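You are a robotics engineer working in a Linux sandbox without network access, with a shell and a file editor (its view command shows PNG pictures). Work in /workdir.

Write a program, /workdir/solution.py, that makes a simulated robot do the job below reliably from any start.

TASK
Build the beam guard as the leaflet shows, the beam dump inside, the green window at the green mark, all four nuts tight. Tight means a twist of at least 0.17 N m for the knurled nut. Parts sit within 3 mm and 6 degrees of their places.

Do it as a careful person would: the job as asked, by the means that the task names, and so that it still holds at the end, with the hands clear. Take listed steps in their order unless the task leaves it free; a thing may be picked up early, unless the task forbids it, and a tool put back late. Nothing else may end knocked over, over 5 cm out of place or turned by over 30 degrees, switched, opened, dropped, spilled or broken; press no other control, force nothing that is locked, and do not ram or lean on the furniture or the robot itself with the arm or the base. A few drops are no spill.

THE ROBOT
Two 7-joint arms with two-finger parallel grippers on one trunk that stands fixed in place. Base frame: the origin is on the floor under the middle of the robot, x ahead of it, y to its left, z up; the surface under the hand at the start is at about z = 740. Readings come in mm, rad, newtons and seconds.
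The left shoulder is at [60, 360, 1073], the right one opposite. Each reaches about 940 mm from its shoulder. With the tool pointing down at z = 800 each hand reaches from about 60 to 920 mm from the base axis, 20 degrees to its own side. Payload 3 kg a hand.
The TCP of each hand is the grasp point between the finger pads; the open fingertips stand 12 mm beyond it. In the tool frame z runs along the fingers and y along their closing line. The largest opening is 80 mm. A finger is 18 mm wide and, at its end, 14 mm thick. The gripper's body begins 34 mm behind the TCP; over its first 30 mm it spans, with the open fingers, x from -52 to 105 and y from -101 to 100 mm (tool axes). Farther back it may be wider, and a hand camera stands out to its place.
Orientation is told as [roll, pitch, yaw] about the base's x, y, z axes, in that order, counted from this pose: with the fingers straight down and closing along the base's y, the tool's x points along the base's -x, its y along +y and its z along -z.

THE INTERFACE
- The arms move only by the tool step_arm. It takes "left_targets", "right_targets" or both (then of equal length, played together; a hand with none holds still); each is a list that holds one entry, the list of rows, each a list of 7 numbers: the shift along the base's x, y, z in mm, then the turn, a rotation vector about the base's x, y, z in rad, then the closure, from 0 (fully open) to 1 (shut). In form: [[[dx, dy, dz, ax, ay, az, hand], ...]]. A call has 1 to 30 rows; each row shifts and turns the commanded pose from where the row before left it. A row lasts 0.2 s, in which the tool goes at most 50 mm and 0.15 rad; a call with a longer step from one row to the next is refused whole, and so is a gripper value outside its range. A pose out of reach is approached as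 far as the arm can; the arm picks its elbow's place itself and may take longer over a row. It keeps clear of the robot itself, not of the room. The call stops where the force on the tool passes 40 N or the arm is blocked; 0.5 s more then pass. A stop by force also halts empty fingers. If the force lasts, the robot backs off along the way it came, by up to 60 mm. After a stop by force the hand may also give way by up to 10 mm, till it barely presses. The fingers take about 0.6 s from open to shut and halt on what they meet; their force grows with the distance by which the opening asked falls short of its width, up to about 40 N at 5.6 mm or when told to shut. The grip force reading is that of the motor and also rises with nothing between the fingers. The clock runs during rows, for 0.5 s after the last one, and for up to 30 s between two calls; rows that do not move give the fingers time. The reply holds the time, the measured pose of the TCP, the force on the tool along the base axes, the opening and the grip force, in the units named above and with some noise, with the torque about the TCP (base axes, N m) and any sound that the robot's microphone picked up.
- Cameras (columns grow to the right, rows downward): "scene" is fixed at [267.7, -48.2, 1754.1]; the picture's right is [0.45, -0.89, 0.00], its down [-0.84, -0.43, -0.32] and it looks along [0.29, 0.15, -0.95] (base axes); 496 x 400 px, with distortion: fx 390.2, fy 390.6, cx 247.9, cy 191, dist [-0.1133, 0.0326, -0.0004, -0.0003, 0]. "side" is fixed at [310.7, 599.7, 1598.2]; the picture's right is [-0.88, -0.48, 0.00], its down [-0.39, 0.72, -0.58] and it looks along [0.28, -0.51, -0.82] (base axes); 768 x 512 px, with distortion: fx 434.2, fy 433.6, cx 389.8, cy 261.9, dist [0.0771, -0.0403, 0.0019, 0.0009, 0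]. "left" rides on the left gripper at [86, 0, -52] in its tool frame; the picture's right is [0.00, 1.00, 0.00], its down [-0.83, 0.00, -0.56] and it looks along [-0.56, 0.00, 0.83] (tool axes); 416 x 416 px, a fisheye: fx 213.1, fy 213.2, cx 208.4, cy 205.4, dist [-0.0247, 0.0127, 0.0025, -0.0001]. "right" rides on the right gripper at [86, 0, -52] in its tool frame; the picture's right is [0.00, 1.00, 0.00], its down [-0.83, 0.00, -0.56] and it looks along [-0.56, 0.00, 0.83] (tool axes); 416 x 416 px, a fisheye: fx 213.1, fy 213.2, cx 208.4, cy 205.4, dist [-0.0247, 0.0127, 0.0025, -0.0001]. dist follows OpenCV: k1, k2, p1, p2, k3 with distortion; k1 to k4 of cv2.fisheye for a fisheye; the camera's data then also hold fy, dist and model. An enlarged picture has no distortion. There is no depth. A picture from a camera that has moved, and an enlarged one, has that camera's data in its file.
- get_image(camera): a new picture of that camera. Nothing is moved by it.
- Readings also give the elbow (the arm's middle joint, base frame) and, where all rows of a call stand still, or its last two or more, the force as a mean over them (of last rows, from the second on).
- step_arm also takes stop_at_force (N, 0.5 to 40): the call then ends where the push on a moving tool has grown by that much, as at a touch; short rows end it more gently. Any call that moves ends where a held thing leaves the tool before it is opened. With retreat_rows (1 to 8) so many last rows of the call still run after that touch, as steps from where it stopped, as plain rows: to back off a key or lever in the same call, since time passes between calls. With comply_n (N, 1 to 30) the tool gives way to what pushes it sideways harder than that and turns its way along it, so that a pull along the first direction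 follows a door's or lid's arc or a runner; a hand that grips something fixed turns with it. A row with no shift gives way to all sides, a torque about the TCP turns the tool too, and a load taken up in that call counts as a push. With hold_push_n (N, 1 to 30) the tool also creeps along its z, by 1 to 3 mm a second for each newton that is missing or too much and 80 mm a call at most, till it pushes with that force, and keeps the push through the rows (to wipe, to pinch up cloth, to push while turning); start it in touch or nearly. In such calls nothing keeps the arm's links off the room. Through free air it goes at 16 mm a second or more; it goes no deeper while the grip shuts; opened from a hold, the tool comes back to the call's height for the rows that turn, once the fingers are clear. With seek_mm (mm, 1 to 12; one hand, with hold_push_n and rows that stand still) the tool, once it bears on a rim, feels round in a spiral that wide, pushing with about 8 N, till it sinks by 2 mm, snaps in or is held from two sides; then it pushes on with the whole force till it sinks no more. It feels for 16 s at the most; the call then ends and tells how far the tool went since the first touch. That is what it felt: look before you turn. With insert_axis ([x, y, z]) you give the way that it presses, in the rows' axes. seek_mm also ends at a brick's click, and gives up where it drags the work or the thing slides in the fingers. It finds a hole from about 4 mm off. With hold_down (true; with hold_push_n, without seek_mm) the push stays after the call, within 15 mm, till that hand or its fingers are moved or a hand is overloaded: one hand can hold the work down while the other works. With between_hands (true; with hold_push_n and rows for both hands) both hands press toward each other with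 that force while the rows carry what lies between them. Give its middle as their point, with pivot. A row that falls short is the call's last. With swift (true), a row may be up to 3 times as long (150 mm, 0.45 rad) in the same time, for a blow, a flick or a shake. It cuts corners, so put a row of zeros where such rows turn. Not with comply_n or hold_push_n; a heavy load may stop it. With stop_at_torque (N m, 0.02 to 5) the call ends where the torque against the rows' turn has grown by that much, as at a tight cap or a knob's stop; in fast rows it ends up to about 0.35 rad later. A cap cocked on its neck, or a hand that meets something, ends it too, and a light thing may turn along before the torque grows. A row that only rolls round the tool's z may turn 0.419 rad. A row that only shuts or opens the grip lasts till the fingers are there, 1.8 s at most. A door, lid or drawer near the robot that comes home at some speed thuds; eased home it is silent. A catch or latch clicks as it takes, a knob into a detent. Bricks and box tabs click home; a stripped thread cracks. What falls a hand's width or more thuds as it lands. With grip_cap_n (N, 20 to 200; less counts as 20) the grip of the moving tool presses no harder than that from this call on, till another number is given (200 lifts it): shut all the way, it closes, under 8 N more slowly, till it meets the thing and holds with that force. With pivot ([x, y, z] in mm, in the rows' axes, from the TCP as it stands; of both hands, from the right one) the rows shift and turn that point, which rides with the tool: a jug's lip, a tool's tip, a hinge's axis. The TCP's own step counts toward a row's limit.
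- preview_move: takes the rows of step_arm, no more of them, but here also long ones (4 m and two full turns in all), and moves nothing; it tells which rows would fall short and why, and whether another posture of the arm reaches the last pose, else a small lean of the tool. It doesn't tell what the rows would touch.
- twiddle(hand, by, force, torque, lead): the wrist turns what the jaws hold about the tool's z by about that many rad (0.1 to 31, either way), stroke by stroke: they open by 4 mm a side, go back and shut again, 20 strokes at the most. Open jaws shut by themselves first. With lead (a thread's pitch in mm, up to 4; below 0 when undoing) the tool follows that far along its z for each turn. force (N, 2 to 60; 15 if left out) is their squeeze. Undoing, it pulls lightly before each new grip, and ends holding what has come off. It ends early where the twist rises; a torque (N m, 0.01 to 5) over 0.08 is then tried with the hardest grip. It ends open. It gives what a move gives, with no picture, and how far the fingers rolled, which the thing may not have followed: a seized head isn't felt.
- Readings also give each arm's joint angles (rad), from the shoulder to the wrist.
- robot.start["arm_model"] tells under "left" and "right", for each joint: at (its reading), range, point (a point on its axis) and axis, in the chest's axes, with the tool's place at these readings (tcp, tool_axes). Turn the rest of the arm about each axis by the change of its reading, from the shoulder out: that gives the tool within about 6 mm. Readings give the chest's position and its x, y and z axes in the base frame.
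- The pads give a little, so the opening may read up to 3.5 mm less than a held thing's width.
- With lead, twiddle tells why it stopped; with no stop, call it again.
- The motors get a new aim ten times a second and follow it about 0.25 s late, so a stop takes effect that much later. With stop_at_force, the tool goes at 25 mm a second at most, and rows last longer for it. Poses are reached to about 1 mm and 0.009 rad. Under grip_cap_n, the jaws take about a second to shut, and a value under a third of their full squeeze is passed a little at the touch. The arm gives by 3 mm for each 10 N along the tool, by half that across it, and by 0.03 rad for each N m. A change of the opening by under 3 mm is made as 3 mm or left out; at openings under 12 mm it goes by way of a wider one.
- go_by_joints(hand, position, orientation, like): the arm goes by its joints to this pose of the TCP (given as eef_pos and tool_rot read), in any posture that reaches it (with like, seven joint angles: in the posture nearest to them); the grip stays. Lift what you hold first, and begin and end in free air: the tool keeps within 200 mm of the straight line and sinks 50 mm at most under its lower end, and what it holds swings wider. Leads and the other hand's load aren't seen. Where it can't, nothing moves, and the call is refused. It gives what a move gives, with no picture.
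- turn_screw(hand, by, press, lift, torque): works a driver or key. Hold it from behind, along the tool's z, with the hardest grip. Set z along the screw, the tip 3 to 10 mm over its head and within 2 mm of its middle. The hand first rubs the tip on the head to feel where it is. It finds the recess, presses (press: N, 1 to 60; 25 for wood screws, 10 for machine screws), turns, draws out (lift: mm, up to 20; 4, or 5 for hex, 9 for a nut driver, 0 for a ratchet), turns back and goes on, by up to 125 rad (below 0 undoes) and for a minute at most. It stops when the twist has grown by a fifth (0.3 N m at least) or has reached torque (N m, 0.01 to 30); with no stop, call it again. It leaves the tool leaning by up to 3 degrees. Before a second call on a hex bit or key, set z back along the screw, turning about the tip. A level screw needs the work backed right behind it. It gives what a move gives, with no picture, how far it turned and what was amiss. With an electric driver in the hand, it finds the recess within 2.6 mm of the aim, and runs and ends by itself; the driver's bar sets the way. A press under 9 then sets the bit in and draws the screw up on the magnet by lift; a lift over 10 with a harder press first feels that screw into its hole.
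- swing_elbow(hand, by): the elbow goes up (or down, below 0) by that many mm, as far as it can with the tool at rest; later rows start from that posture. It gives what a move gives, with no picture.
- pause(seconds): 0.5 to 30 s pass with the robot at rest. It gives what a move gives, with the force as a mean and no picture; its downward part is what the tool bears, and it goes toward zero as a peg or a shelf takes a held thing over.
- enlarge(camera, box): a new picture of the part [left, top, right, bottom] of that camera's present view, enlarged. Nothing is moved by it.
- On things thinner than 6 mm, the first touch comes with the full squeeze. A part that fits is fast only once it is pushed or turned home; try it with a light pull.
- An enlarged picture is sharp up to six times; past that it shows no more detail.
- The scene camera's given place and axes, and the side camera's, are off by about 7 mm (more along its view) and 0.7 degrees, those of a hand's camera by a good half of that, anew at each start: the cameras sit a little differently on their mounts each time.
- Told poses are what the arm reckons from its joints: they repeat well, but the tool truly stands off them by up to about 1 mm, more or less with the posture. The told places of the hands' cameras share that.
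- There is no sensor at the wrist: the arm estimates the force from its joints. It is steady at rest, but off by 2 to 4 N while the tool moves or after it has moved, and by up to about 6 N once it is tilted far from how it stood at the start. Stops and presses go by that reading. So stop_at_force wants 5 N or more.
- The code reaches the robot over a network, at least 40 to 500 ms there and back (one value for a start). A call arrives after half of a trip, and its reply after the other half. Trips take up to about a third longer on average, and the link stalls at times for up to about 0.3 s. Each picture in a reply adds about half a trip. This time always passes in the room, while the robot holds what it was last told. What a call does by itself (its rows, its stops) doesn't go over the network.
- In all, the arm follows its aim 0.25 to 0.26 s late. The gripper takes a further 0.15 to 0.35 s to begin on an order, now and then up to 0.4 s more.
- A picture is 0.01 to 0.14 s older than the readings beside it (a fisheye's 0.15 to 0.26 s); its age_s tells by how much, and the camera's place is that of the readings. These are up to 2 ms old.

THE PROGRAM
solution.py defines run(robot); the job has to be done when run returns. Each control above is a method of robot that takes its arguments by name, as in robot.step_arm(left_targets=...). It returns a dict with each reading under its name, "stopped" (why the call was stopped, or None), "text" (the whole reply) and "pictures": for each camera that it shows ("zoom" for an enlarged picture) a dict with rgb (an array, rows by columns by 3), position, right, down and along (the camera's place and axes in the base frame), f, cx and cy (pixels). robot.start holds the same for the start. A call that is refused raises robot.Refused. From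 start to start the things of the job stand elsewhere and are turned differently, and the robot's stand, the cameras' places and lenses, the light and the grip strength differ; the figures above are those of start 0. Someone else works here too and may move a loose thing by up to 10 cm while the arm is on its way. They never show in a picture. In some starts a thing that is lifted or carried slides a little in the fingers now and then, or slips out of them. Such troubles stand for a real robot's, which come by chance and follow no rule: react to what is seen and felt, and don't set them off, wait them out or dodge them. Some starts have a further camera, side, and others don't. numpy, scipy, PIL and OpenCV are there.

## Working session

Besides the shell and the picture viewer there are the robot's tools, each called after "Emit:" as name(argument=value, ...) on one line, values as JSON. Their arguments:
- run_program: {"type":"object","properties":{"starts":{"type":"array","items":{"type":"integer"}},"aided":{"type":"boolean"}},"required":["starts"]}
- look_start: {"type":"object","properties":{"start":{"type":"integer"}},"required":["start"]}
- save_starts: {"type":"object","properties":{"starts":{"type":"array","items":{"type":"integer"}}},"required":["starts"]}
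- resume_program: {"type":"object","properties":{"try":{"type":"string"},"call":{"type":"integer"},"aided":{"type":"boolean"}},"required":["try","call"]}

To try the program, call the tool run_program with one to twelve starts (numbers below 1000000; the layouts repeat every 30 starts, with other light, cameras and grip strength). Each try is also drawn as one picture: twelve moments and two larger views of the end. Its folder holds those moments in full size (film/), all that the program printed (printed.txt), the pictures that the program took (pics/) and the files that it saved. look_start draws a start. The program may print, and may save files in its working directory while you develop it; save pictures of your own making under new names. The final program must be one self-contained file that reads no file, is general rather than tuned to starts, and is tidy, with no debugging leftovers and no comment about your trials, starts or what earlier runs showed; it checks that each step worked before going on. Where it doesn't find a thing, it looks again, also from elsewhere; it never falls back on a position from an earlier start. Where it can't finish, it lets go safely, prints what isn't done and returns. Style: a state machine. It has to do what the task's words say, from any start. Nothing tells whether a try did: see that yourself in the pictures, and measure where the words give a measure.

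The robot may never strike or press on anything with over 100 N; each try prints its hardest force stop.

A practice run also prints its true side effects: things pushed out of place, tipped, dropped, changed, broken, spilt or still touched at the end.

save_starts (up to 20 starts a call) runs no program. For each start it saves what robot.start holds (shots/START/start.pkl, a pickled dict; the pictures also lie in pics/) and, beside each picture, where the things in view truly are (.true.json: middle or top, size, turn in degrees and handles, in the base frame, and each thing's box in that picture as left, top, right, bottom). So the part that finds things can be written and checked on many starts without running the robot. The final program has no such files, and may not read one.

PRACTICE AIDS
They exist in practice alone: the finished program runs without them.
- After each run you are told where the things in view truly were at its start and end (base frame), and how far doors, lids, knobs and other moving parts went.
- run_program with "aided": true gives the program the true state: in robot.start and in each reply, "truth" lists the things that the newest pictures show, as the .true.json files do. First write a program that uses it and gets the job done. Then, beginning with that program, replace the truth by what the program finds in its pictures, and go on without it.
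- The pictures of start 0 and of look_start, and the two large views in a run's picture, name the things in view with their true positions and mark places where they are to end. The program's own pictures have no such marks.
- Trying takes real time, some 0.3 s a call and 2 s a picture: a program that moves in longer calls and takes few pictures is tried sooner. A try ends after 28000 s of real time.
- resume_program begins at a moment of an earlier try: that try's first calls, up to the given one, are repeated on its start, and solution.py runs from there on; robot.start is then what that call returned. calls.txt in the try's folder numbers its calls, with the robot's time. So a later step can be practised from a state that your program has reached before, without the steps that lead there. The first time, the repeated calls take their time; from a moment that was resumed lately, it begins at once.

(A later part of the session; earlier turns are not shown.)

```bash
cd /workdir; cat src/c_kit.py src/d_arm.py
```

```text
# ---------------------------------------------------------------- the kit

PLATE_TOP = TABLE + 14
RODS = [(62, 62), (-62, 62), (-62, -62), (62, -62)]
ROD_TOP, ROOF_TOP = 125.0, 136.0
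SLOT = [(3.1, 15), (3.1, 11.8), (7.05, 11.8), (7.05, 9.95), (3.4, 5.9), (-3.4, 5.9), (-7.05, 9.95), (-7.05, 11.8),
        (-3.1, 11.8), (-3.1, 15), (-12, 15), (-14.1, 14.1), (-15, 12)]
QUARTERS = [frame(yaw=k * QUARTER) for k in range(4)]
PROFILE = np.vstack([polygon([apply(turn, [x, y, 0])[:2] for turn in QUARTERS for x, y in SLOT], 0, ANY, 2),
                     circle(0, 0, 0, 3.4, DARK, 12)])
MARK = polygon(rectangle(0, -76, 40, 6), 0, GREEN)


def rod_shape(eye):
    rim, face = circle(0, 0, ROD_TOP - 0.5, 2.6, ANY, 16), circle(0, 0, ROD_TOP, 2.1, ANY, 12)
    return np.vstack([flanks(0, 0, 30, ROD_TOP - 18, 3, eye, ANY, 8),
                      flanks(0, 0, ROD_TOP - 14, ROD_TOP - 1.5, 3, eye, ANY, 1.5),
                      rim[rim[:, :2] @ eye[:2] < 0], face[face[:, :2] @ eye[:2] > 0]])


def base_shape(eye):
    return np.vstack([block((88, 88, 7), 0, eye, DARK, 6), MARK,
                      *(moved(frame(x, y), rod_shape(eye - (x, y, 0))) for x, y in RODS)])


def dump_shape(eye):
    edges = [drum(20, -36, 0, eye, RED)]
    if eye[2] > 0:
        edges.append(circle(0, 0, 0, 13, DARK, 24))
    return np.vstack(edges)


def post_shape(eye):
    end_shows = abs(eye[2] + 55) > 55 + 0.2 * norm(eye[:2])
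    edges = [moved(frame(z=0 if eye[2] > 0 else -110), PROFILE) if end_shows else np.empty((0, 9))]
    for turn in QUARTERS:
        ahead, aside, _ = eye @ turn[:3, :3]
        if ahead > 15 + 0.2 * abs(eye[2]):
            face = [line([15, y, -108], [15, y, -2], ANY, 8) for y in (-3.1, 3.1)]
            face += [line([15, 4 * s, z], [15, 12 * s, z], ANY, 1.5) for s in (-1, 1) for z in (0, -110)
                     if (eye[2] - z) * (z + 55) < 11 * norm(eye[:2])]
            edges.append(moved(turn, np.vstack(face)))
        if (ahead > 15) != (aside > 15):
            rounding = flanks(12, 12, -108, -2, 3, np.array([ahead, aside]), ANY, 6)
            edges.append(moved(turn, rounding[rounding[:, :2].sum(1) > 24]))
    return np.vstack(edges)


def roof_shape(eye):
    return np.vstack([block((79, 79, 2.5), -26, eye, YELLOW, 6), drum(25, -26, 0, eye, BLUE),
                      *(circle(x, y, -26, 4, ANY, 8) for x, y in RODS)])


def roofed_shape(eye):
    return np.vstack([base_shape(eye), moved(frame(z=ROOF_TOP), roof_shape(eye - (0, 0, ROOF_TOP)))])


def nut_shape(eye):
    knurl, collar = drum(12.1, -10, 0, eye, DARK, 60), drum(7, -14, -10, eye, ANY, 30)
    if eye[2] < -14:
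        rim = circle(0, 0, -14, 7, ANY, 30)
        collar = np.vstack([collar, rim[rim[:, :2] @ eye[:2] > 49]])
    hidden = upright(0, 0, -10, 0, 12, 12, 12).hides(collar[:, :3], eye)
    edges = [knurl, collar[~hidden & ((collar[:, 2] < -11) | (eye[2] < -14))]]
    if abs(eye[2] + 7) > 7:
        edges.append(circle(0, 0, 0 if eye[2] > 0 else -14, 3.25, ANY, 12))
    return np.vstack(edges)


def leaflet_shape(eye):
    face = [(-96.5, -210, 0), (0, -210, 265), (0, 210, 265), (-96.5, 210, 0)]
    return np.vstack([line(face[i - 1], face[i], ANY, 10) for i in range(4)])


@dataclass(eq=False)
class Kind:
    name: str
    shape: Callable          # its edge model, given the eye's place
    outline: np.ndarray      # a flat edge model to scan for
    cell: float              # the grid of that scan
    solids: list
    top: float               # the height of its origin while it waits to be used
    period: float            # the turn after which it is the same again; 0 if it is round
    width: float = 0.0       # between the fingers
    play: float = 0.0        # left between it and each open finger
    depth: float = 0.0       # of the TCP under its top
    sure: float = 0.4        # the support from which it counts as seen from afar
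    paint: np.ndarray = None  # a tone that it must show
    patch: np.ndarray = None  # points that have its colour
    two_ended: bool = False  # is the same upside down
    corner: float = 0.0      # how far from its middle the fingers may hold it
    rights: float = 0.0      # the tilt from which it falls back on its foot
    rack: tuple = ()         # what hides its foot while it waits

    @property
    def opening(self):
        return self.width + 2 * self.play

    @property
    def middle(self):
        return self.solids[0].pose[:3, 3]

    def overturned(self):
        return frame(*2 * self.middle, pitch=np.pi)

    def turns(self):
        """The ways in which the part is the same again."""
        turns = [frame(yaw=yaw) for yaw in np.arange(0, 6.28, self.period or np.pi / 12)]
        return np.array(turns + [self.overturned() @ turn for turn in turns if self.two_ended])

    def grips(self, leans, tipped):
        """Poses of the hand on the part. A leaning hand holds it toward its corner, and a lying post anywhere along it."""
        lying = tipped and self is POST
        return [frame(0 if lying else self.corner * np.sin(lean), 0, -self.depth - deeper - 6, pitch=lean) @ frame(z=6)
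                for lean in leans for deeper in ((0, 20, 41, 62) if lying and 0.8 < abs(lean) < 2.3 else (0,))]

    def like(self, pose, other):
        """The same part, with its pose told so that it is turned about as the other pose is."""
        poses = pose @ self.turns()
        pose = poses[np.argmin(angle_between(poses, other))]
        return pose if self.period else pose @ frame(yaw=yaw_of(inv(pose) @ other))

    def uprightest(self, pose):
        """The part told as upright as its looks allow. A pane is too nearly square to tell its sides apart."""
        turns = [frame(*self.middle, pitch=pitch) @ frame(*-self.middle) for pitch in ((0, QUARTER) if self.rack else (0,))]
        return min((self.like(pose @ turn, np.eye(4)) for turn in turns), key=tilt_of)


def pane_kind(name, tone):
    outline = np.vstack([line([-53, y, 0], [53, y, 0], ANY) for y in (-2.5, 2.5)])
    return Kind(name, lambda eye: block((53, 2.3, 52), 0, eye, tone, 4, creases=True), outline, 1.5,
                [upright(0, 0, -104, 0, 53, 2.5)], TABLE + 110, np.pi, width=5, play=6.5, depth=6, sure=0.28, paint=tone,
                patch=line([-50, 0, -1], [50, 0, -1], ANY)[:, :3], two_ended=True, corner=41,
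                rack=(upright(0, 0, -110, -84, 70, 30),))


BASE = Kind("base", base_shape, np.vstack([polygon(rectangle(0, 0, 88, 88), 0, DARK, 6), MARK]), 3.5,
            [upright(0, 0, -14, 0, 88, 88), *(upright(x, y, 0, ROD_TOP, 3, 3, 3) for x, y in RODS)], PLATE_TOP, 2 * np.pi)
DUMP = Kind("beam dump", dump_shape, np.vstack([circle(0, 0, 0, 20, RED), circle(0, 0, 0, 13, DARK, 18)]), 2,
            [upright(0, 0, -36, 0, 20, 20, 20)], TABLE + 36, 0,
            width=40, play=9, depth=12, paint=RED, patch=circle(0, 0, 0, 16, ANY)[:, :3], rights=0.5)
POST = Kind("post", post_shape, PROFILE, 1.25, [upright(0, 0, -110, 0, 15, 15, 3)], TABLE + 110, QUARTER,
            width=30, play=10, depth=8, two_ended=True, corner=8)
PANEL, WINDOW = pane_kind("blue panel", BLUE), pane_kind("green window", GREEN)
ROOF = Kind("roof", roof_shape, polygon(rectangle(0, 0, 79, 79), -26, YELLOW, 6), 3,
            [upright(0, 0, -31, -26, 79, 79), upright(0, 0, -26, 0, 25, 25, 25)], TABLE + 31, QUARTER,
            width=50, play=10, depth=10, sure=0.36, paint=YELLOW)
NUT = Kind("nut", nut_shape, circle(0, 0, -3, 12.5, DARK), 2,
           [upright(0, 0, -10, 0, 12.5, 12.5, 12.5), upright(0, 0, -14, -10, 7, 7, 7)], TABLE + 14, 0,
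           width=24, play=7.5, depth=-0.5, sure=0.34, patch=circle(0, 0, -5, 7, ANY)[:, :3], rights=0.8)
LEAFLET = Kind("leaflet", leaflet_shape,
               np.vstack([line([-96.5, 210, 0], [-96.5, -210, 0], BLUE, 8),
                          *(line([-96.5, y - 25, 0], [-96.5, y + 25, 0], BLUE, 4) for y in (-240, 240))]), 5,
               [Solid(frame(-48.2, 0, 132.5, pitch=0.349) @ frame(75), (75, 210, 141))], TABLE, 2 * np.pi)
PARTS = (POST, PANEL, WINDOW, ROOF, DUMP, NUT)


@dataclass(eq=False)
class Seat:
    """A part's place on the base."""
    kind: Kind
    pose: np.ndarray
    entry: float             # how far the part slides down from where it begins to engage
    thread: float = 0.0      # how far it is then screwed on


STEPS = [[Seat(DUMP, frame(z=30), 6)],
         [Seat(POST, frame(x, y, 105), 130) for x, y in RODS],
         [Seat(PANEL, turn @ frame(0, -62, 104), 105) for turn in QUARTERS[1:]],
         [Seat(WINDOW, frame(0, -62, 104), 105)],
         [Seat(ROOF, frame(z=ROOF_TOP), 20)],
         [Seat(NUT, frame(x, y, 124), 9, 6) for x, y in RODS]]
SEATS = [seat for step in STEPS for seat in step]


@dataclass(eq=False)
class Thing:
    kind: Kind
    pose: np.ndarray
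    shifted: bool = False    # has been stood on a free spot
    examined: bool = False   # has been looked at from all sides

    @property
    def middle(self):
        return apply(self.pose, self.kind.middle)

    @property
    def tipped(self):
        return tilt_of(self.pose) > 0.3

    def solids(self):
        return [solid.moved(self.pose) for solid in self.kind.solids]

    def skin(self):
        return np.vstack([solid.skin() for solid in self.solids()])

    def corners(self):
        return np.vstack([apply(solid.pose, corners(solid.half)) for solid in self.solids()])


# ---------------------------------------------------------------- the arms

class Setback(Exception):
    """A step did not work out."""


HAND = [upright(0, 0, 34, 100, 31, 101, 10), upright(41, 0, 34, 85, 11, 22), upright(-70, 0, 34, 80, 35, 18),
        upright(0, 0, 100, 135, 45, 90, 45), upright(0, 0, 135, 260, 52, 52, 52)]
HAND_SKIN = np.vstack([solid.skin() for solid in HAND])


def fingers(gap):
    return [finger for s in (-1, 1) for finger in (upright(0, s * (gap / 2 + 7), -12, 8, 9, 7),
                                                   upright(0, s * (gap / 2 + 15), 8, 34, 10, 11))]


@cache
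def hand_skin(gap):
    return np.vstack([HAND_SKIN, *(finger.skin(5) for finger in fingers(gap))])


class Arm:
    def __init__(self, robot, side):
        model = robot.start["arm_model"][side]
        self.robot, self.side, self.lens = robot, side, robot.start["pictures"][side]
        self.shoulder = np.add(robot.start["chest position"], model["point"][0])
        self.roll_middle = np.mean(model["range"][6]) * np.sign(model["axis"][6][2])
        self.roll_limit = np.ptp(model["range"][6]) / 2 - 0.3
        self.outward, self.home = np.sign(self.shoulder[1]), list(robot.start[side + "_joint angles"])
        self.mount, self.calibrated, self.closure = MOUNT, False, 0.0
        self.load = None     # the held thing, with its pose in the hand
        self.jammed = False  # the arm could not follow a move
        self.read(robot.start)
        self.aim = self.pose

    def read(self, reply):
        self.pose = frame(*reply[self.side + "_eef_pos"], *reply[self.side + "_tool_rot"][::-1])
        self.gap, self.squeeze = reply[self.side + "_finger_gap"], reply[self.side + "_grasp_force"]
        self.wound = abs(reply[self.side + "_joint angles"][0]) > 1.6

    def middle_yaw(self, pose):
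        """The yaw of the hand at this place with the last joint in the middle of its range."""
        x, y, _ = apply(pose, [0, 0, 207]) - self.shoulder
        return np.arctan2(y, x) + self.roll_middle

    def roll(self, pose):
        return wrap(yaw_of(pose) - self.middle_yaw(pose))

    def span_slack(self, pose):
        """By how much the wrist lies within the arm's reach, as far as the elbow, the wrist's bend and the other arm allow."""
        place = apply(pose, [0, 0, 207])
        wrist, across = (place - self.shoulder) @ pose[:3, :3], norm(place[:2] - self.shoulder[:2] * (1, -1))
        span = np.hypot(norm(wrist[:2]) - 88, wrist[2])
        forearm = np.arccos(np.clip((span ** 2 + 393 ** 2 - 327 ** 2) / (2 * 393 * span), -1, 1)) + 0.21
        bend = np.arctan2(norm(wrist[:2]) - 88, -wrist[2]) - forearm
        return min(706 - span, span - 235, 400 * (bend + 0.3), across - 215)

    def wrist_joint(self, pose):
        wrist = apply(pose, [0, 0, 207])
        return wrist + 88 * unit(pose[:3, :2] @ ((self.shoulder - wrist) @ pose[:3, :2]))

    def slack(self, pose):
        return min(self.span_slack(pose), 200 * (self.roll_limit - abs(self.roll(pose))))

    def within_reach(self, pose):
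        for _ in range(40):
            if self.span_slack(pose) < 0:
                out = pose[:2, 3] - self.shoulder[:2]
                pose = frame(*unit(out) * 5 * np.sign(550 - norm(out))) @ pose
        return pose

    def path(self, start, goal, step, turn):
        """Poses along the straight way, which turns the way round that the last joint allows."""
        yaws = [self.middle_yaw(pose) + self.roll(pose) for pose in (start, goal)]
        leans = [untwist(frame(yaw=-yaw) @ pose)[3:] for yaw, pose in zip(yaws, (start, goal))]
        shift, angle = goal[:3, 3] - start[:3, 3], np.hypot(yaws[1] - yaws[0], norm(leans[1] - leans[0]))
        n = int(max(1, np.ceil(norm(shift) / step), np.ceil(angle / turn)))
        return [frame(*(start[:3, 3] + t * shift), (1 - t) * yaws[0] + t * yaws[1])
                @ twist(np.r_[0, 0, 0, (1 - t) * leans[0] + t * leans[1]]) for t in np.linspace(0, 1, n + 1)]

    def move(self, goal, step=40.0, turn=0.14, rest=0, leeway=0.0, **stops):
        """Goes straight to the goal, or as near as the leeway asks. Tells whether one of the given stops ended the move."""
        poses = self.path(self.aim, goal, step, turn)
        rows = [[*(b - a)[:3, 3].tolist(), *untwist(b @ inv(a))[3:].tolist(), self.closure] for a, b in zip(poses, poses[1:])]
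        rows += [[0] * 6 + [self.closure]] * rest
        for first in range(0, len(rows), 30):
            reply = self.robot.step_arm(**{self.side + "_targets": [rows[first:first + 30]]}, **stops)
            self.read(reply)
            short = any("out of reach" in key for key in reply)
            if self.load and not self.holds(self.load.kind):
                self.aim = self.pose
                raise Setback(f"the {self.load.kind.name} has slipped out")
            if reply["stopped"] or short:
                break
        else:
            error = untwist(inv(goal) @ self.pose)
            self.aim = goal @ twist(0.2 * error) if norm(error[:3]) < 3 else self.pose
            return False
        self.aim = self.pose
        if not reply["stopped"] and norm((goal - self.pose)[:3, 3]) < leeway:
            return False
        if short or "asked" not in reply["stopped"]:
            self.jammed = short
            raise Setback(f"the {self.side} arm was held up ({reply['stopped'] or 'out of reach'})")
        if "stop_at_force" in stops:
            way = unit((goal - poses[0])[:3, 3])
            self.aim = frame(*way * (way @ (self.pose - goal)[:3, 3])) @ goal
        return True

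    def feel(self, goal, force, step=3.0):
        """Goes gently to the goal, and tells how far short of it it met something. A touch counts when it repeats."""
        back, touch = unit((self.aim - goal)[:3, 3]), np.inf
        while self.move(goal, step, stop_at_force=force):
            short = back @ (self.pose - goal)[:3, 3]
            if short > touch - 1.5 or short < 1.5:
                return short
            touch = short
            self.move(frame(*back * (short + 3)) @ goal)
        return 0.0

    def settle(self, goal):
        for _ in range(3):
            self.move(goal, step=12, rest=2)
            if apart(self.pose, goal) < 0.4:
                break
            self.aim = self.aim @ twist(0.6 * untwist(inv(self.aim) @ self.pose))

    def unwind(self):
        """Takes up the posture of the start again, with the elbow up, and leaves the hand where it is."""
        self.read(self.robot.go_by_joints(hand=self.side, position=self.pose[:3, 3].tolist(),
                                          orientation=[0, 0, float(yaw_of(self.pose))], like=self.home))
        self.aim = self.pose

    def open_to(self, gap):
        self.closure, self.load = float(np.clip(1 - gap / 80, 0, 1)), None
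        self.move(self.aim, rest=1)

    def holds(self, kind):
        return -3.5 < self.gap - kind.width < 2

    def solids(self, load=True):
        """What hides things from the hand's camera."""
        own = [HAND[0], *fingers(self.gap), *(self.load.solids() if load and self.load else [])]
        return [solid.moved(self.pose) for solid in own]

    def skin(self):
        return np.vstack([hand_skin(round(self.gap)), *([self.load.skin()] if self.load else [])])

    def window(self, low, high):
        """An enlarged picture between two directions of view, given as tangents."""
        rays = np.stack(np.meshgrid(*np.linspace(low, high, 5).T), -1)
        radius = np.maximum(norm(rays, axis=-1, keepdims=True), 1e-9)
        angle = np.arctan(radius)
        at = rays / radius * angle * np.polyval([*self.lens["dist"][::-1], 1], angle ** 2) * self.lens["f"]
        at += (self.lens["cx"], self.lens["cy"])
        box = np.clip([at[:, 0, 0].max(), at[0, :, 1].max(), at[:, -1, 0].min(), at[-1, :, 1].min()], 0, len(self.lens["rgb"]))
        picture = self.robot.enlarge(camera=self.side, box=[round(edge) for edge in box])["pictures"]["zoom"]
        hand = self.pose.copy()
        axes = np.column_stack([picture[name] for name in ("right", "down", "along")])
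        hand[:3, :3] = Rotation.from_matrix(axes @ MOUNT[:3, :3].T).as_matrix()
        log = np.log(picture["rgb"].astype(np.float32) + 12)
        view = View(log, picture["f"], (picture["cx"], picture["cy"]), hand, self.mount)
        view.screen = self.solids()
        return view

    def look(self, points, margin):
        """An enlarged picture that shows the points and so many mm round them."""
        seen = apply(inv(self.pose @ self.mount), points)
        depth = np.maximum(seen[:, 2:], 20)
        low, high = ((seen[:, :2] - margin) / depth).min(0), ((seen[:, :2] + margin) / depth).max(0)
        return self.window(np.clip(low, -1.3, 0.7), np.clip(high, -0.9, (1.3, 0.95)))

    def overview(self):
        return stitch([self.window((x, y), (x + 1, y + 1)) for x in (-0.95, -0.05) for y in (-1.2, -0.6)], self.mount)
```

```bash
cd /workdir; sed -n 1,135p src/g_job.py; sed -n 200,330p src/g_job.py
```

```text
# ---------------------------------------------------------------- the job

OVERHEAD = TABLE + 157      # above this, only the leaflets and the wall are in the way
LOOKOUT = TABLE + 240
NUDGES = [(0, 0), (0, 0), (0, 0.9), (0, -0.9), (1.3, 0), (-1.3, 0), (2.5, 0), (-2.5, 0), *product((1.3, -1.3), (1.7, -1.7))]
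SEATED = 3.5                # a part that is seen higher than this over its place is not home
CENTRED, GUIDED = 2.5, 4    # how far beside its place a pane may be seen, and a part that a rod or the pocket keeps there
PATIENCE = 60               # the effort that may be spent without progress: 1 for a plan, 5 for a survey


class State(Enum):
    SURVEY = auto()
    SEARCH = auto()
    PLAN = auto()
    PULL = auto()
    DRAG = auto()
    PICK = auto()
    SET_DOWN = auto()
    INSERT = auto()
    CHECK = auto()
    TIGHTEN = auto()
    RECOVER = auto()
    DONE = auto()


class Job:
    def __init__(self, robot):
        self.robot = robot
        self.arms = [Arm(robot, "left"), Arm(robot, "right")]
        self.bench = Bench()
        self.planner = Planner(self.bench, self.arms)
        self.errand = None
        self.unchecked = None       # the errand whose part may be in its seat now
        self.leads = []             # missing parts, each at a place where it may be
        self.sighted_by = None      # the arm that measured the base last
        self.tightened = dict.fromkeys(STEPS[-1], 0)     # how often in a row each nut was found tight
        self.to_run = {seat: 2 * np.pi * (seat.thread + 0.1) for seat in STEPS[-1]}
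        self.surveys = 0
        self.pulls = []             # where the base stood before each pull

    def run(self):
        state, record, stalled = State.SURVEY, 0, 0
        while state is not State.DONE and stalled < PATIENCE:
            try:
                state = getattr(self, state.name.lower())()
            except (Setback, self.robot.Refused) as trouble:
                print(f"{state.name}: {trouble}")
                state = State.RECOVER
            progress = len(self.bench.fitted) + sum(self.tightened.values())
            stalled = 0 if progress > record else stalled + {State.PLAN: 1, State.RECOVER: 1, State.SURVEY: 5}.get(state, 0)
            record = max(record, progress)
        self.finish()

    # ------------------------------------------------ getting about

    def travel(self, arm, goal, leeway=0.0):
        """Goes up and across, as low as is clear, and ends over the goal."""
        def room_along(route):
            poses = [pose for a, b in zip(route[1:], route[2:]) for pose in arm.path(a, b, 20, 0.2)]
            return min(12, *(clearance(apply(pose, skin), solids) for pose in poses))

        skin, solids = arm.skin(), self.bench.solids()
        floor = OVERHEAD - min((skin @ pose[2, :3]).min() for pose in (arm.aim, goal))
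        end = at_height(goal, max(floor, goal[2, 3]))
        routes = [[arm.aim, *(arm.within_reach(at_height(pose, max(z, pose[2, 3]))) for pose in (arm.aim, end)), end]
                  for z in (floor, max(floor, TABLE + 290), TABLE + 390)]
        route = max(routes, key=room_along)
        for pose in route[1:-1]:
            if norm(pose - arm.aim) > 1 and norm(pose - end) > 0.01:
                arm.move(pose, leeway=30)
        arm.move(end, rest=2, leeway=leeway)

    def park(self, arm):
        place = frame(400, 590 * arm.outward, TABLE + 360)
        if apart(arm.pose, place) > 60:
            self.travel(arm, place, 50)
            arm.unwind()

    def work_free(self, arm):
        """Rights a hand that could not go on and draws it a little toward its own side, if that way is clear."""
        goal, solids = frame(*arm.aim[:3, 3] + (0, 30 * arm.outward, 5), yaw_of(arm.aim)), self.bench.solids()
        skins = [apply(pose, arm.skin()) for pose in arm.path(arm.aim, goal, 10, 0.1)]
        if all(clearance(skin, solids) > 2 and skin[:, 2].min() > TABLE + 30 for skin in skins):
            arm.move(goal, step=10, turn=0.08, leeway=50)
        arm.jammed = False

    def clear_way(self, arm):
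        for other in self.arms:
            if other is not arm or other.wound:
                self.park(other)

    def look_out(self, arm, hand, height=LOOKOUT):
        """Takes the hand, upright, to a height over a pose, or as near as it reaches."""
        self.travel(arm, arm.within_reach(frame(*hand[:2, 3], height, yaw_of(hand))), 40)

    # ------------------------------------------------ measuring

    def calibrate(self, arm):
        base, views = at_height(self.bench.base, PLATE_TOP), []
        self.clear_way(arm)
        for roll, aside in ((2.0, 0), (0.7, 60), (0.7, -60), (-0.7, 0), (-2.0, 0)):
            yaw = arm.middle_yaw(base) + roll * arm.outward
            self.look_out(arm, frame(*base[:3, 3], yaw) @ frame(30, aside), TABLE + 280)
            views.append(arm.look(apply(base, corners((88, 88, 0))), 20))
        mount, base, support = fit_mount(views, base_shape, base)
        if support < 0.4:
            raise Setback("the base is not where it was seen")
        arm.mount, arm.calibrated, self.bench.base, self.sighted_by = mount, True, base, arm

    def sight_base(self, arm, detail=None, fitted=None):
        """Measures the base anew from where the hand is, with a close view of the given point."""
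        bench = self.bench
        views = [arm.look(Thing(BASE, bench.base).corners(), 10)]
        if detail is not None:
            views.append(arm.look(detail[None], 22))
        pose, support = best(bench.fit_base(views, bench.base, (*wide, 6, 4, *FINE), fitted) for wide in ((), (20, 10)))
        if support < 0.35:
            raise Setback("the base is not where it was seen")
        bench.base, self.sighted_by = pose, arm

    def sight_rod(self, arm, place):
        """Measures the tip of the rod at a place from two sides, and corrects the base by it."""
        bench = self.bench
        rod = bench.base @ frame(*place[:2, 3])
        tip = apply(rod, [[0, 0, ROD_TOP - 6]])
        views = [arm.look(tip, 16)]
        self.step_aside(arm, 45)
        views.append(arm.look(tip, 16))
        solids = solids_of(bench.guard()[1:])
        pose, support = best(fit(views, rod_shape, rod @ frame(*shift), (3, 3, 1.5, 0, 0, 0), FINE, solids)
                             for shift in ((0, 0), *product((2, -2), repeat=2)))
        if support < 0.4:
            raise Setback("a rod is not where it was seen")
        bench.base = frame(*(pose - rod)[:3, 3]) @ bench.base

    # ------------------------------------------------ states

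    def survey(self):
        """Looks over the bench from four places, which differ each time."""
        bench, shots, known = self.bench, [], self.bench.loose
        dx, dy = 50 * np.sin(2.0 * self.surveys), 60 * np.sin(1.3 * self.surveys)
        self.surveys += 1
        for x, arm in product((436, 680), self.arms):
            self.look_out(arm, frame(x + dx, 215 * arm.outward + dy), TABLE + 390)
            shots.append((arm, arm.overview()))
        views = [view for _, view in shots]
        if not bench.leaflets:
            bench.find_leaflets(views)
        bench.find_base(views)
        self.sighted_by = None
        for arm in self.arms:
            if not arm.calibrated:
                self.calibrate(arm)
        for arm, view in shots:
            view.pose = view.hand @ arm.mount
        if not bench.fitted:
            bench.find_leaflets(views)
        bench.map_room(views)
        bench.find_parts(views)
        self.leads = [thing for thing in known if all(apart(thing.pose, other.pose) > 20 for other in bench.loose)]
        for kind in filter(bench.lacking, PARTS):
            self.leads += bench.strays(views, kind, AREA, 0.15)[:bench.lacking(kind) + 1]
        return State.PLAN

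    def search(self):
        """Looks from four sides round a place where a missing part may be."""
        bench, lead, views = self.bench, self.leads.pop(0), []
        x, y, _ = lead.middle
        place = frame(x, y, TABLE + 300)
        arm = min(self.arms, key=lambda arm: abs(norm(place[:2, 3] - arm.shoulder[:2]) - 480))
        self.clear_way(arm)
        arm.open_to(80)
        for roll in (2.2, 0.75, -0.75, -2.2):
            self.look_out(arm, place @ frame(yaw=arm.middle_yaw(place) + roll * arm.outward) @ frame(-90), place[2, 3])
            views.append(arm.overview())
        found = bench.strays(views, lead.kind, (x - 220, y - 220, x + 220, y + 220), lead.kind.sure)
        bench.loose += found[:1]
        if not found:
            bench.vain.append(lead)
            self.leads = [other for other in self.leads if other.kind is not lead.kind or apart(other.pose, lead.pose) > 60]
        return State.PLAN

    def plan(self):
        bench, self.errand = self.bench, None
        self.leads = [lead for lead in self.leads if bench.lacking(lead.kind)]
        if self.unchecked:
            return State.CHECK
        if self.leads:
            return State.SEARCH
        if len(self.pulls) < 4 and not bench.fitted and (distance := self.planner.pull_needed(self.pulls)):
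            self.errand = self.planner.shifting(self.planner.in_front_of_base(distance))
            return State.PICK if self.errand else State.PULL
        if any(seat in bench.fitted and not rounds for seat, rounds in self.tightened.items()):
            return State.TIGHTEN
        for step in STEPS:
            if seats := [seat for seat in step if seat not in bench.fitted]:
                self.errand = self.planner.next_errand(seats)
                if self.errand is None:
                    return self.reconsider(seats[0].kind)
                return State.DRAG if self.errand.dragged else State.PICK
        return State.TIGHTEN if min(self.tightened.values()) < 2 else State.DONE

    def reconsider(self, kind):
        """When no part of this kind can be taken, has those searched for that were only seen from afar."""
        self.leads = [thing for thing in self.bench.loose if thing.kind is kind and not thing.examined]
        if not self.leads:
            self.planner.cramped = not self.bench.lacking(kind)
            raise Setback(f"no {kind.name} is to be had")
        self.bench.loose = [thing for thing in self.bench.loose if thing not in self.leads]
        return State.SEARCH

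    def pull(self):
        """Draws the bare base into reach with the shut fingers in its round pocket."""
        bench = self.bench
        start, distance = bench.base, self.planner.pull_needed(self.pulls)
        hands = [at_height(start, PLATE_TOP + 3.5) @ turn for turn in QUARTERS]
        _, *rods = Thing(BASE, start).solids()
        solids = bench.solids(guard=[]) + rods
        arm, hand = min(product(self.arms, hands), key=lambda pair: self.planner.strain(*pair, 0, 40, solids))
        self.clear_way(arm)
        self.look_out(arm, hand)
        self.sight_base(arm)
        hand = bench.base @ inv(start) @ hand
        arm.open_to(0)
        arm.move(raised(hand, 20), step=12)
        self.pulls.append(bench.base)
        if arm.feel(hand, 7) > 6:
            raise Setback("the fingers missed the pocket")
        arm.move(frame(-distance - 10) @ hand, step=3, stop_at_force=30)
        arm.move(frame(9, 0, 6) @ arm.aim)
        bench.base, self.planner.cramped = frame(*(arm.pose - hand)[:2, 3]) @ bench.base, False
        self.look_out(arm, arm.aim)
        arm.open_to(80)
        self.sight_base(arm)
        return State.PLAN

    def drag(self):
        """Slides a lying post along the bench under the fingertips."""
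        errand, arm, post = self.errand, self.errand.arm, self.errand.thing
        self.clear_way(arm)
        if not self.sight_loose(errand, self.view_loose(errand, SPAN), COARSE):
            return State.PLAN
        hand = errand.origin @ errand.grip
        self.travel(arm, hand)
        if arm.feel(raised(hand, 15), 14, step=12) > 3 or not 1 < arm.feel(raised(hand, -8), 6) < 16:
            raise Setback("the fingertips did not come down on the post")
        hand = arm.pose
        arm.move(raised(hand, -4))
        arm.move(errand.target @ inv(errand.origin) @ arm.aim, step=5, turn=0.05, stop_at_force=20)
        post.pose, post.shifted = at_height(arm.pose, hand[2, 3]) @ inv(hand) @ post.pose, False
        self.planner.failed.append(errand.target @ errand.grip)
        arm.move(raised(arm.aim, 30), step=10)
        return State.PLAN

    def pick(self):
        errand, bench = self.errand, self.bench
        arm, thing, kind = errand.arm, errand.thing, errand.thing.kind
        self.clear_way(arm)
        if errand.seat and (self.sighted_by is not arm or kind is ROOF):
            self.look_out(arm, frame(*bench.base[:3, 3], yaw_of(errand.target @ errand.grip)))
            self.sight_base(arm)
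        views = self.view_loose(errand, kind.opening)
        if not self.sight_loose(errand, views, COARSE):
            return State.PLAN
        near = backed(errand.origin @ errand.grip, 45)
        self.travel(arm, near)
```

```bash
cd /workdir; sed -n 330,520p src/g_job.py; cat dev/t82.py
```

```text
        self.travel(arm, near)
        if arm.feel(near, 14, step=12) > 3:
            raise Setback("the hand met something on its way down")
        arm.settle(near)
        if not self.sight_loose(errand, [views[1], arm.look(thing.corners(), 10)], FINE):
            return State.PLAN
        hand = errand.origin @ errand.grip
        arm.settle(backed(hand, min(kind.depth + 20 + 15 * thing.tipped, 45)))
        if arm.feel(hand, 7) > 3:
            raise Setback(f"the fingers met something beside the {kind.name}")
        errand.grip = inv(errand.origin) @ arm.pose
        arm.open_to(0)
        if not arm.holds(kind):
            raise Setback(f"the fingers did not close on the {kind.name}")
        bench.loose.remove(thing)
        arm.load = Thing(kind, inv(errand.grip))
        arm.move(raised(arm.aim, 30), step=8)
        return State.INSERT if errand.seat else State.SET_DOWN

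    def put(self, arm, aim, entry, nudges, bumped=False):
        """Lowers the held part to the pose that aim gives, feeling round for the way in. Tells whether it got there, or for
        a pane, far enough into its slots to slide home."""
        for missed, offset in enumerate(nudges):
            target = aim(missed)
            self.sight_load(arm, bumped or missed > 0)
            hand = target @ frame(*offset) @ inv(arm.load.pose)
            arm.move(raised(hand, entry + 10), step=12)
            arm.settle(raised(hand, entry + 5))
            above = arm.feel(raised(hand, -3), 7) - 3
            if above < (0.65 * entry if arm.load.kind.rack else min(entry / 2, 9)):
                return True
            print(f"The {arm.load.kind.name} stops {above:.0f} mm over its place.")
            if offset is not nudges[-1]:
                arm.move(raised(arm.aim, max(entry + 10 - above, 10)), step=10)
        return False

    def let_go(self, arm):
        arm.open_to(arm.load.kind.opening)
        arm.move(backed(arm.aim, 30), step=10)

    def put_loose(self, arm, target, bumped=False):
        def aim(_):
            self.travel(arm, target @ inv(arm.load.pose))
            return target

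        thing = Thing(arm.load.kind, target, shifted=True)
        self.put(arm, aim, 25, NUDGES[1:4], bumped)
        self.let_go(arm)
        if tilt_of(target) < thing.kind.rights + 0.1:
            thing.pose = frame(*thing.middle[:2], thing.kind.top, yaw_of(target))
        self.bench.loose.append(thing)

    def set_down(self):
        self.put_loose(self.errand.arm, raised(self.errand.target, -3))
        return State.PLAN

    def insert(self):
        def aim(missed):
            by_rod = seat.kind is NUT or (seat.kind is POST and missed)
            self.travel(arm, raised(bench.base @ place, 170 if by_rod and seat.kind is POST else 0) @ inv(arm.load.pose))
            if seat.kind is not ROOF:
                self.sight_base(arm, apply(bench.base, [*place[:2, 3], ROD_TOP - 5]) if seat.kind is POST else None)
            if by_rod:
                self.sight_rod(arm, place)
            return bench.base @ place

        bench, arm, seat, place = self.bench, self.errand.arm, self.errand.seat, self.errand.place
        if not self.put(arm, aim, seat.entry, NUDGES[:1] if seat.kind.rack else NUDGES):
            raise Setback(f"the {seat.kind.name} does not go in")
        self.unchecked = self.errand
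        self.let_go(arm)
        return State.CHECK

    def check(self):
        """Looks whether the part is in its seat. If it sits badly it counts as loose, to be taken again."""
        errand, bench = self.unchecked, self.bench
        arm, seat = errand.arm, errand.seat
        guess = seat.kind.like(raised(seat.pose, seat.thread), errand.place)
        self.clear_way(arm)
        self.look_out(arm, bench.base @ guess @ errand.grip)
        pose = self.sight_seat(arm, seat, guess)
        self.unchecked = None
        if pose is None:
            self.leads.insert(0, Thing(seat.kind, bench.base @ guess))
            return State.PLAN
        error = untwist(inv(guess) @ pose)
        if norm(error[:2]) < (CENTRED if seat.kind.rack else GUIDED) and error[2] < SEATED and abs(error[5]) < 0.09:
            bench.fitted[seat] = pose
        else:
            bench.loose.append(Thing(seat.kind, bench.base @ pose))
        return State.PLAN

    def tighten(self):
        """Screws a nut down. It counts as tight if it withstands the twist and is seen to sit on the roof."""
        bench = self.bench
        seat = min((seat for seat in self.tightened if seat in bench.fitted), key=self.tightened.get)
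        solids = bench.solids(guard=bench.guard_without(seat))
        nut = bench.base @ bench.fitted[seat]
        arm, sweep = max(((arm, self.planner.sweep(arm, nut, solids)) for arm in self.arms),
                         key=lambda pair: len(pair[1]) + 6 * (pair[0] is self.sighted_by))
        if len(sweep) < 3:
            raise Setback("there is no room to turn a nut")
        self.clear_way(arm)
        self.look_out(arm, sweep[0], OVERHEAD + 30)
        arm.open_to(NUT.opening)
        self.sight_nut(arm, seat, 0)
        nut = bench.base @ bench.fitted[seat]
        first = raised(frame(*nut[:3, 3], yaw_of(sweep[0])), 2)
        stroke = arm.roll(sweep[0]) - arm.roll(sweep[-1])
        self.travel(arm, first)
        arm.settle(raised(first, 20))
        if arm.feel(first, 7) > 3:
            raise Setback("the fingers met something beside the nut")
        left = max(nut[2, 3] - (bench.base @ seat.pose)[2, 3], 0)
        withstood = self.screw(arm, seat, first, stroke, left)
        self.look_out(arm, arm.aim, OVERHEAD + 30)
        self.sight_nut(arm, seat, left)
        tight = withstood and bench.fitted[seat][2, 3] < seat.pose[2, 3] + SEATED
        self.tightened[seat] = self.tightened[seat] + 1 if tight else 0
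        return State.PLAN

    def screw(self, arm, seat, first, stroke, left):
        """Turns a nut stroke by stroke and follows it down. As the twist reading is coarse, the nut first runs the whole
        length of its thread. Tells whether it then withstood the twist twice in a row."""
        held, turned, gently = 0, 0.0, True
        while held < 2 and turned < 2 * np.pi * (left + 2.5):
            arm.move(raised(first, -min(turned / (2 * np.pi), left)))
            arm.open_to(0)
            if not arm.holds(NUT):
                raise Setback("the fingers did not close on the nut")
            start, running = arm.roll(arm.pose), self.to_run[seat] > 0.1
            if running:
                arm.move(arm.aim @ frame(yaw=-min(stroke, self.to_run[seat])), turn=0.41)
            else:
                angle, pace = (min(stroke, 1.2), 0.06) if gently else (stroke, 0.41)
                limit = float(np.clip(0.01 * arm.squeeze, 0.2, 0.25))
                gently = arm.move(arm.aim @ frame(yaw=-angle), turn=pace, stop_at_torque=limit)
            given = start - arm.roll(arm.pose)
            turned, held = turned + given, held + 1 if gently and given < 0.5 and not running else 0
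            self.to_run[seat] -= given
            arm.open_to(NUT.opening)
            arm.move(arm.aim @ frame(yaw=start - arm.roll(arm.aim)), turn=0.41)
        return held == 2

    def sight_nut(self, arm, seat, sunk):
        pose = self.sight_seat(arm, seat, raised(self.bench.fitted[seat], -sunk))
        if pose is None:
            raise Setback("a nut is not to be seen on its rod")
        self.bench.fitted[seat] = pose

    def recover(self):
        """Puts back what is still held, notes where a part fell, and takes the hands up."""
        errand, fallen = self.errand, None
        for arm in self.arms:
            if arm.jammed:
                self.work_free(arm)
            if arm.load and arm.holds(arm.load.kind):
                self.put_loose(arm, errand.origin, bumped=True)
            if arm.load:
                fallen = Thing(arm.load.kind, arm.pose @ arm.load.pose)
                self.leads += [fallen, errand.thing]
            if arm.closure == 1:
                arm.open_to(max(arm.gap + 14, 18))
            self.park(arm)
            arm.open_to(80)
        if fallen:
            self.unchecked = errand if errand.seat and apart(fallen.pose, errand.target) < 25 else None
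            return State.PLAN
        if errand:
            self.planner.failed += [errand.origin @ errand.grip, errand.target @ errand.grip]
        self.errand = None
        return State.SURVEY

    def finish(self):
        try:
            self.recover()
        except (Setback, self.robot.Refused) as trouble:
            print(f"The hands could not be cleared: {trouble}")
        undone = [f"{seat.kind.name} not fitted" for seat in SEATS if seat not in self.bench.fitted]
        undone += ["nut not tight" for seat, rounds in self.tightened.items() if seat in self.bench.fitted and not rounds]
        print("Not done: " + ", ".join(undone) if undone else "The beam guard is built and its nuts are tight.")


def run(robot):
    Job(robot).run()
from st import *
import time, builtins
P=builtins.print
run='047_start378'
F=fits(run); out=[]
for n in (168,183,186,197,206):
    f=[f for f in F if n in f[2]][-1]; v=view(run,n); v.screen=f[5]
    hold=frame(0.38,-0.2,8); t=time.process_time(); found=[]
    for slid,aside,swing in product((0,8,16),(0,-7,7),(-0.3,-0.12,0,0.12,0.3)):
        start=raised(v.hand@frame(aside,pitch=swing)@hold,-slid)
        p,s=fit([v],POST.shape,start,(4,.5,6,.005,.1,.01),(5,*FINE)); found.append((s,slid,aside,swing,S(inv(v.hand)@p),p))
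    found.sort(key=lambda x:-x[0]); P(n,f'{time.process_time()-t:.1f}s')
    for x in found[:3]: P('  ',round(x[0],2),*x[1:5])
    P('   good:',[x[1:4] for x in found if x[0]>found[0][0]-.08])
    out.append((n,draw(v,POST.shape,found[0][5],solids=f[5])))
show(out,cols=5,scale=.7)
```

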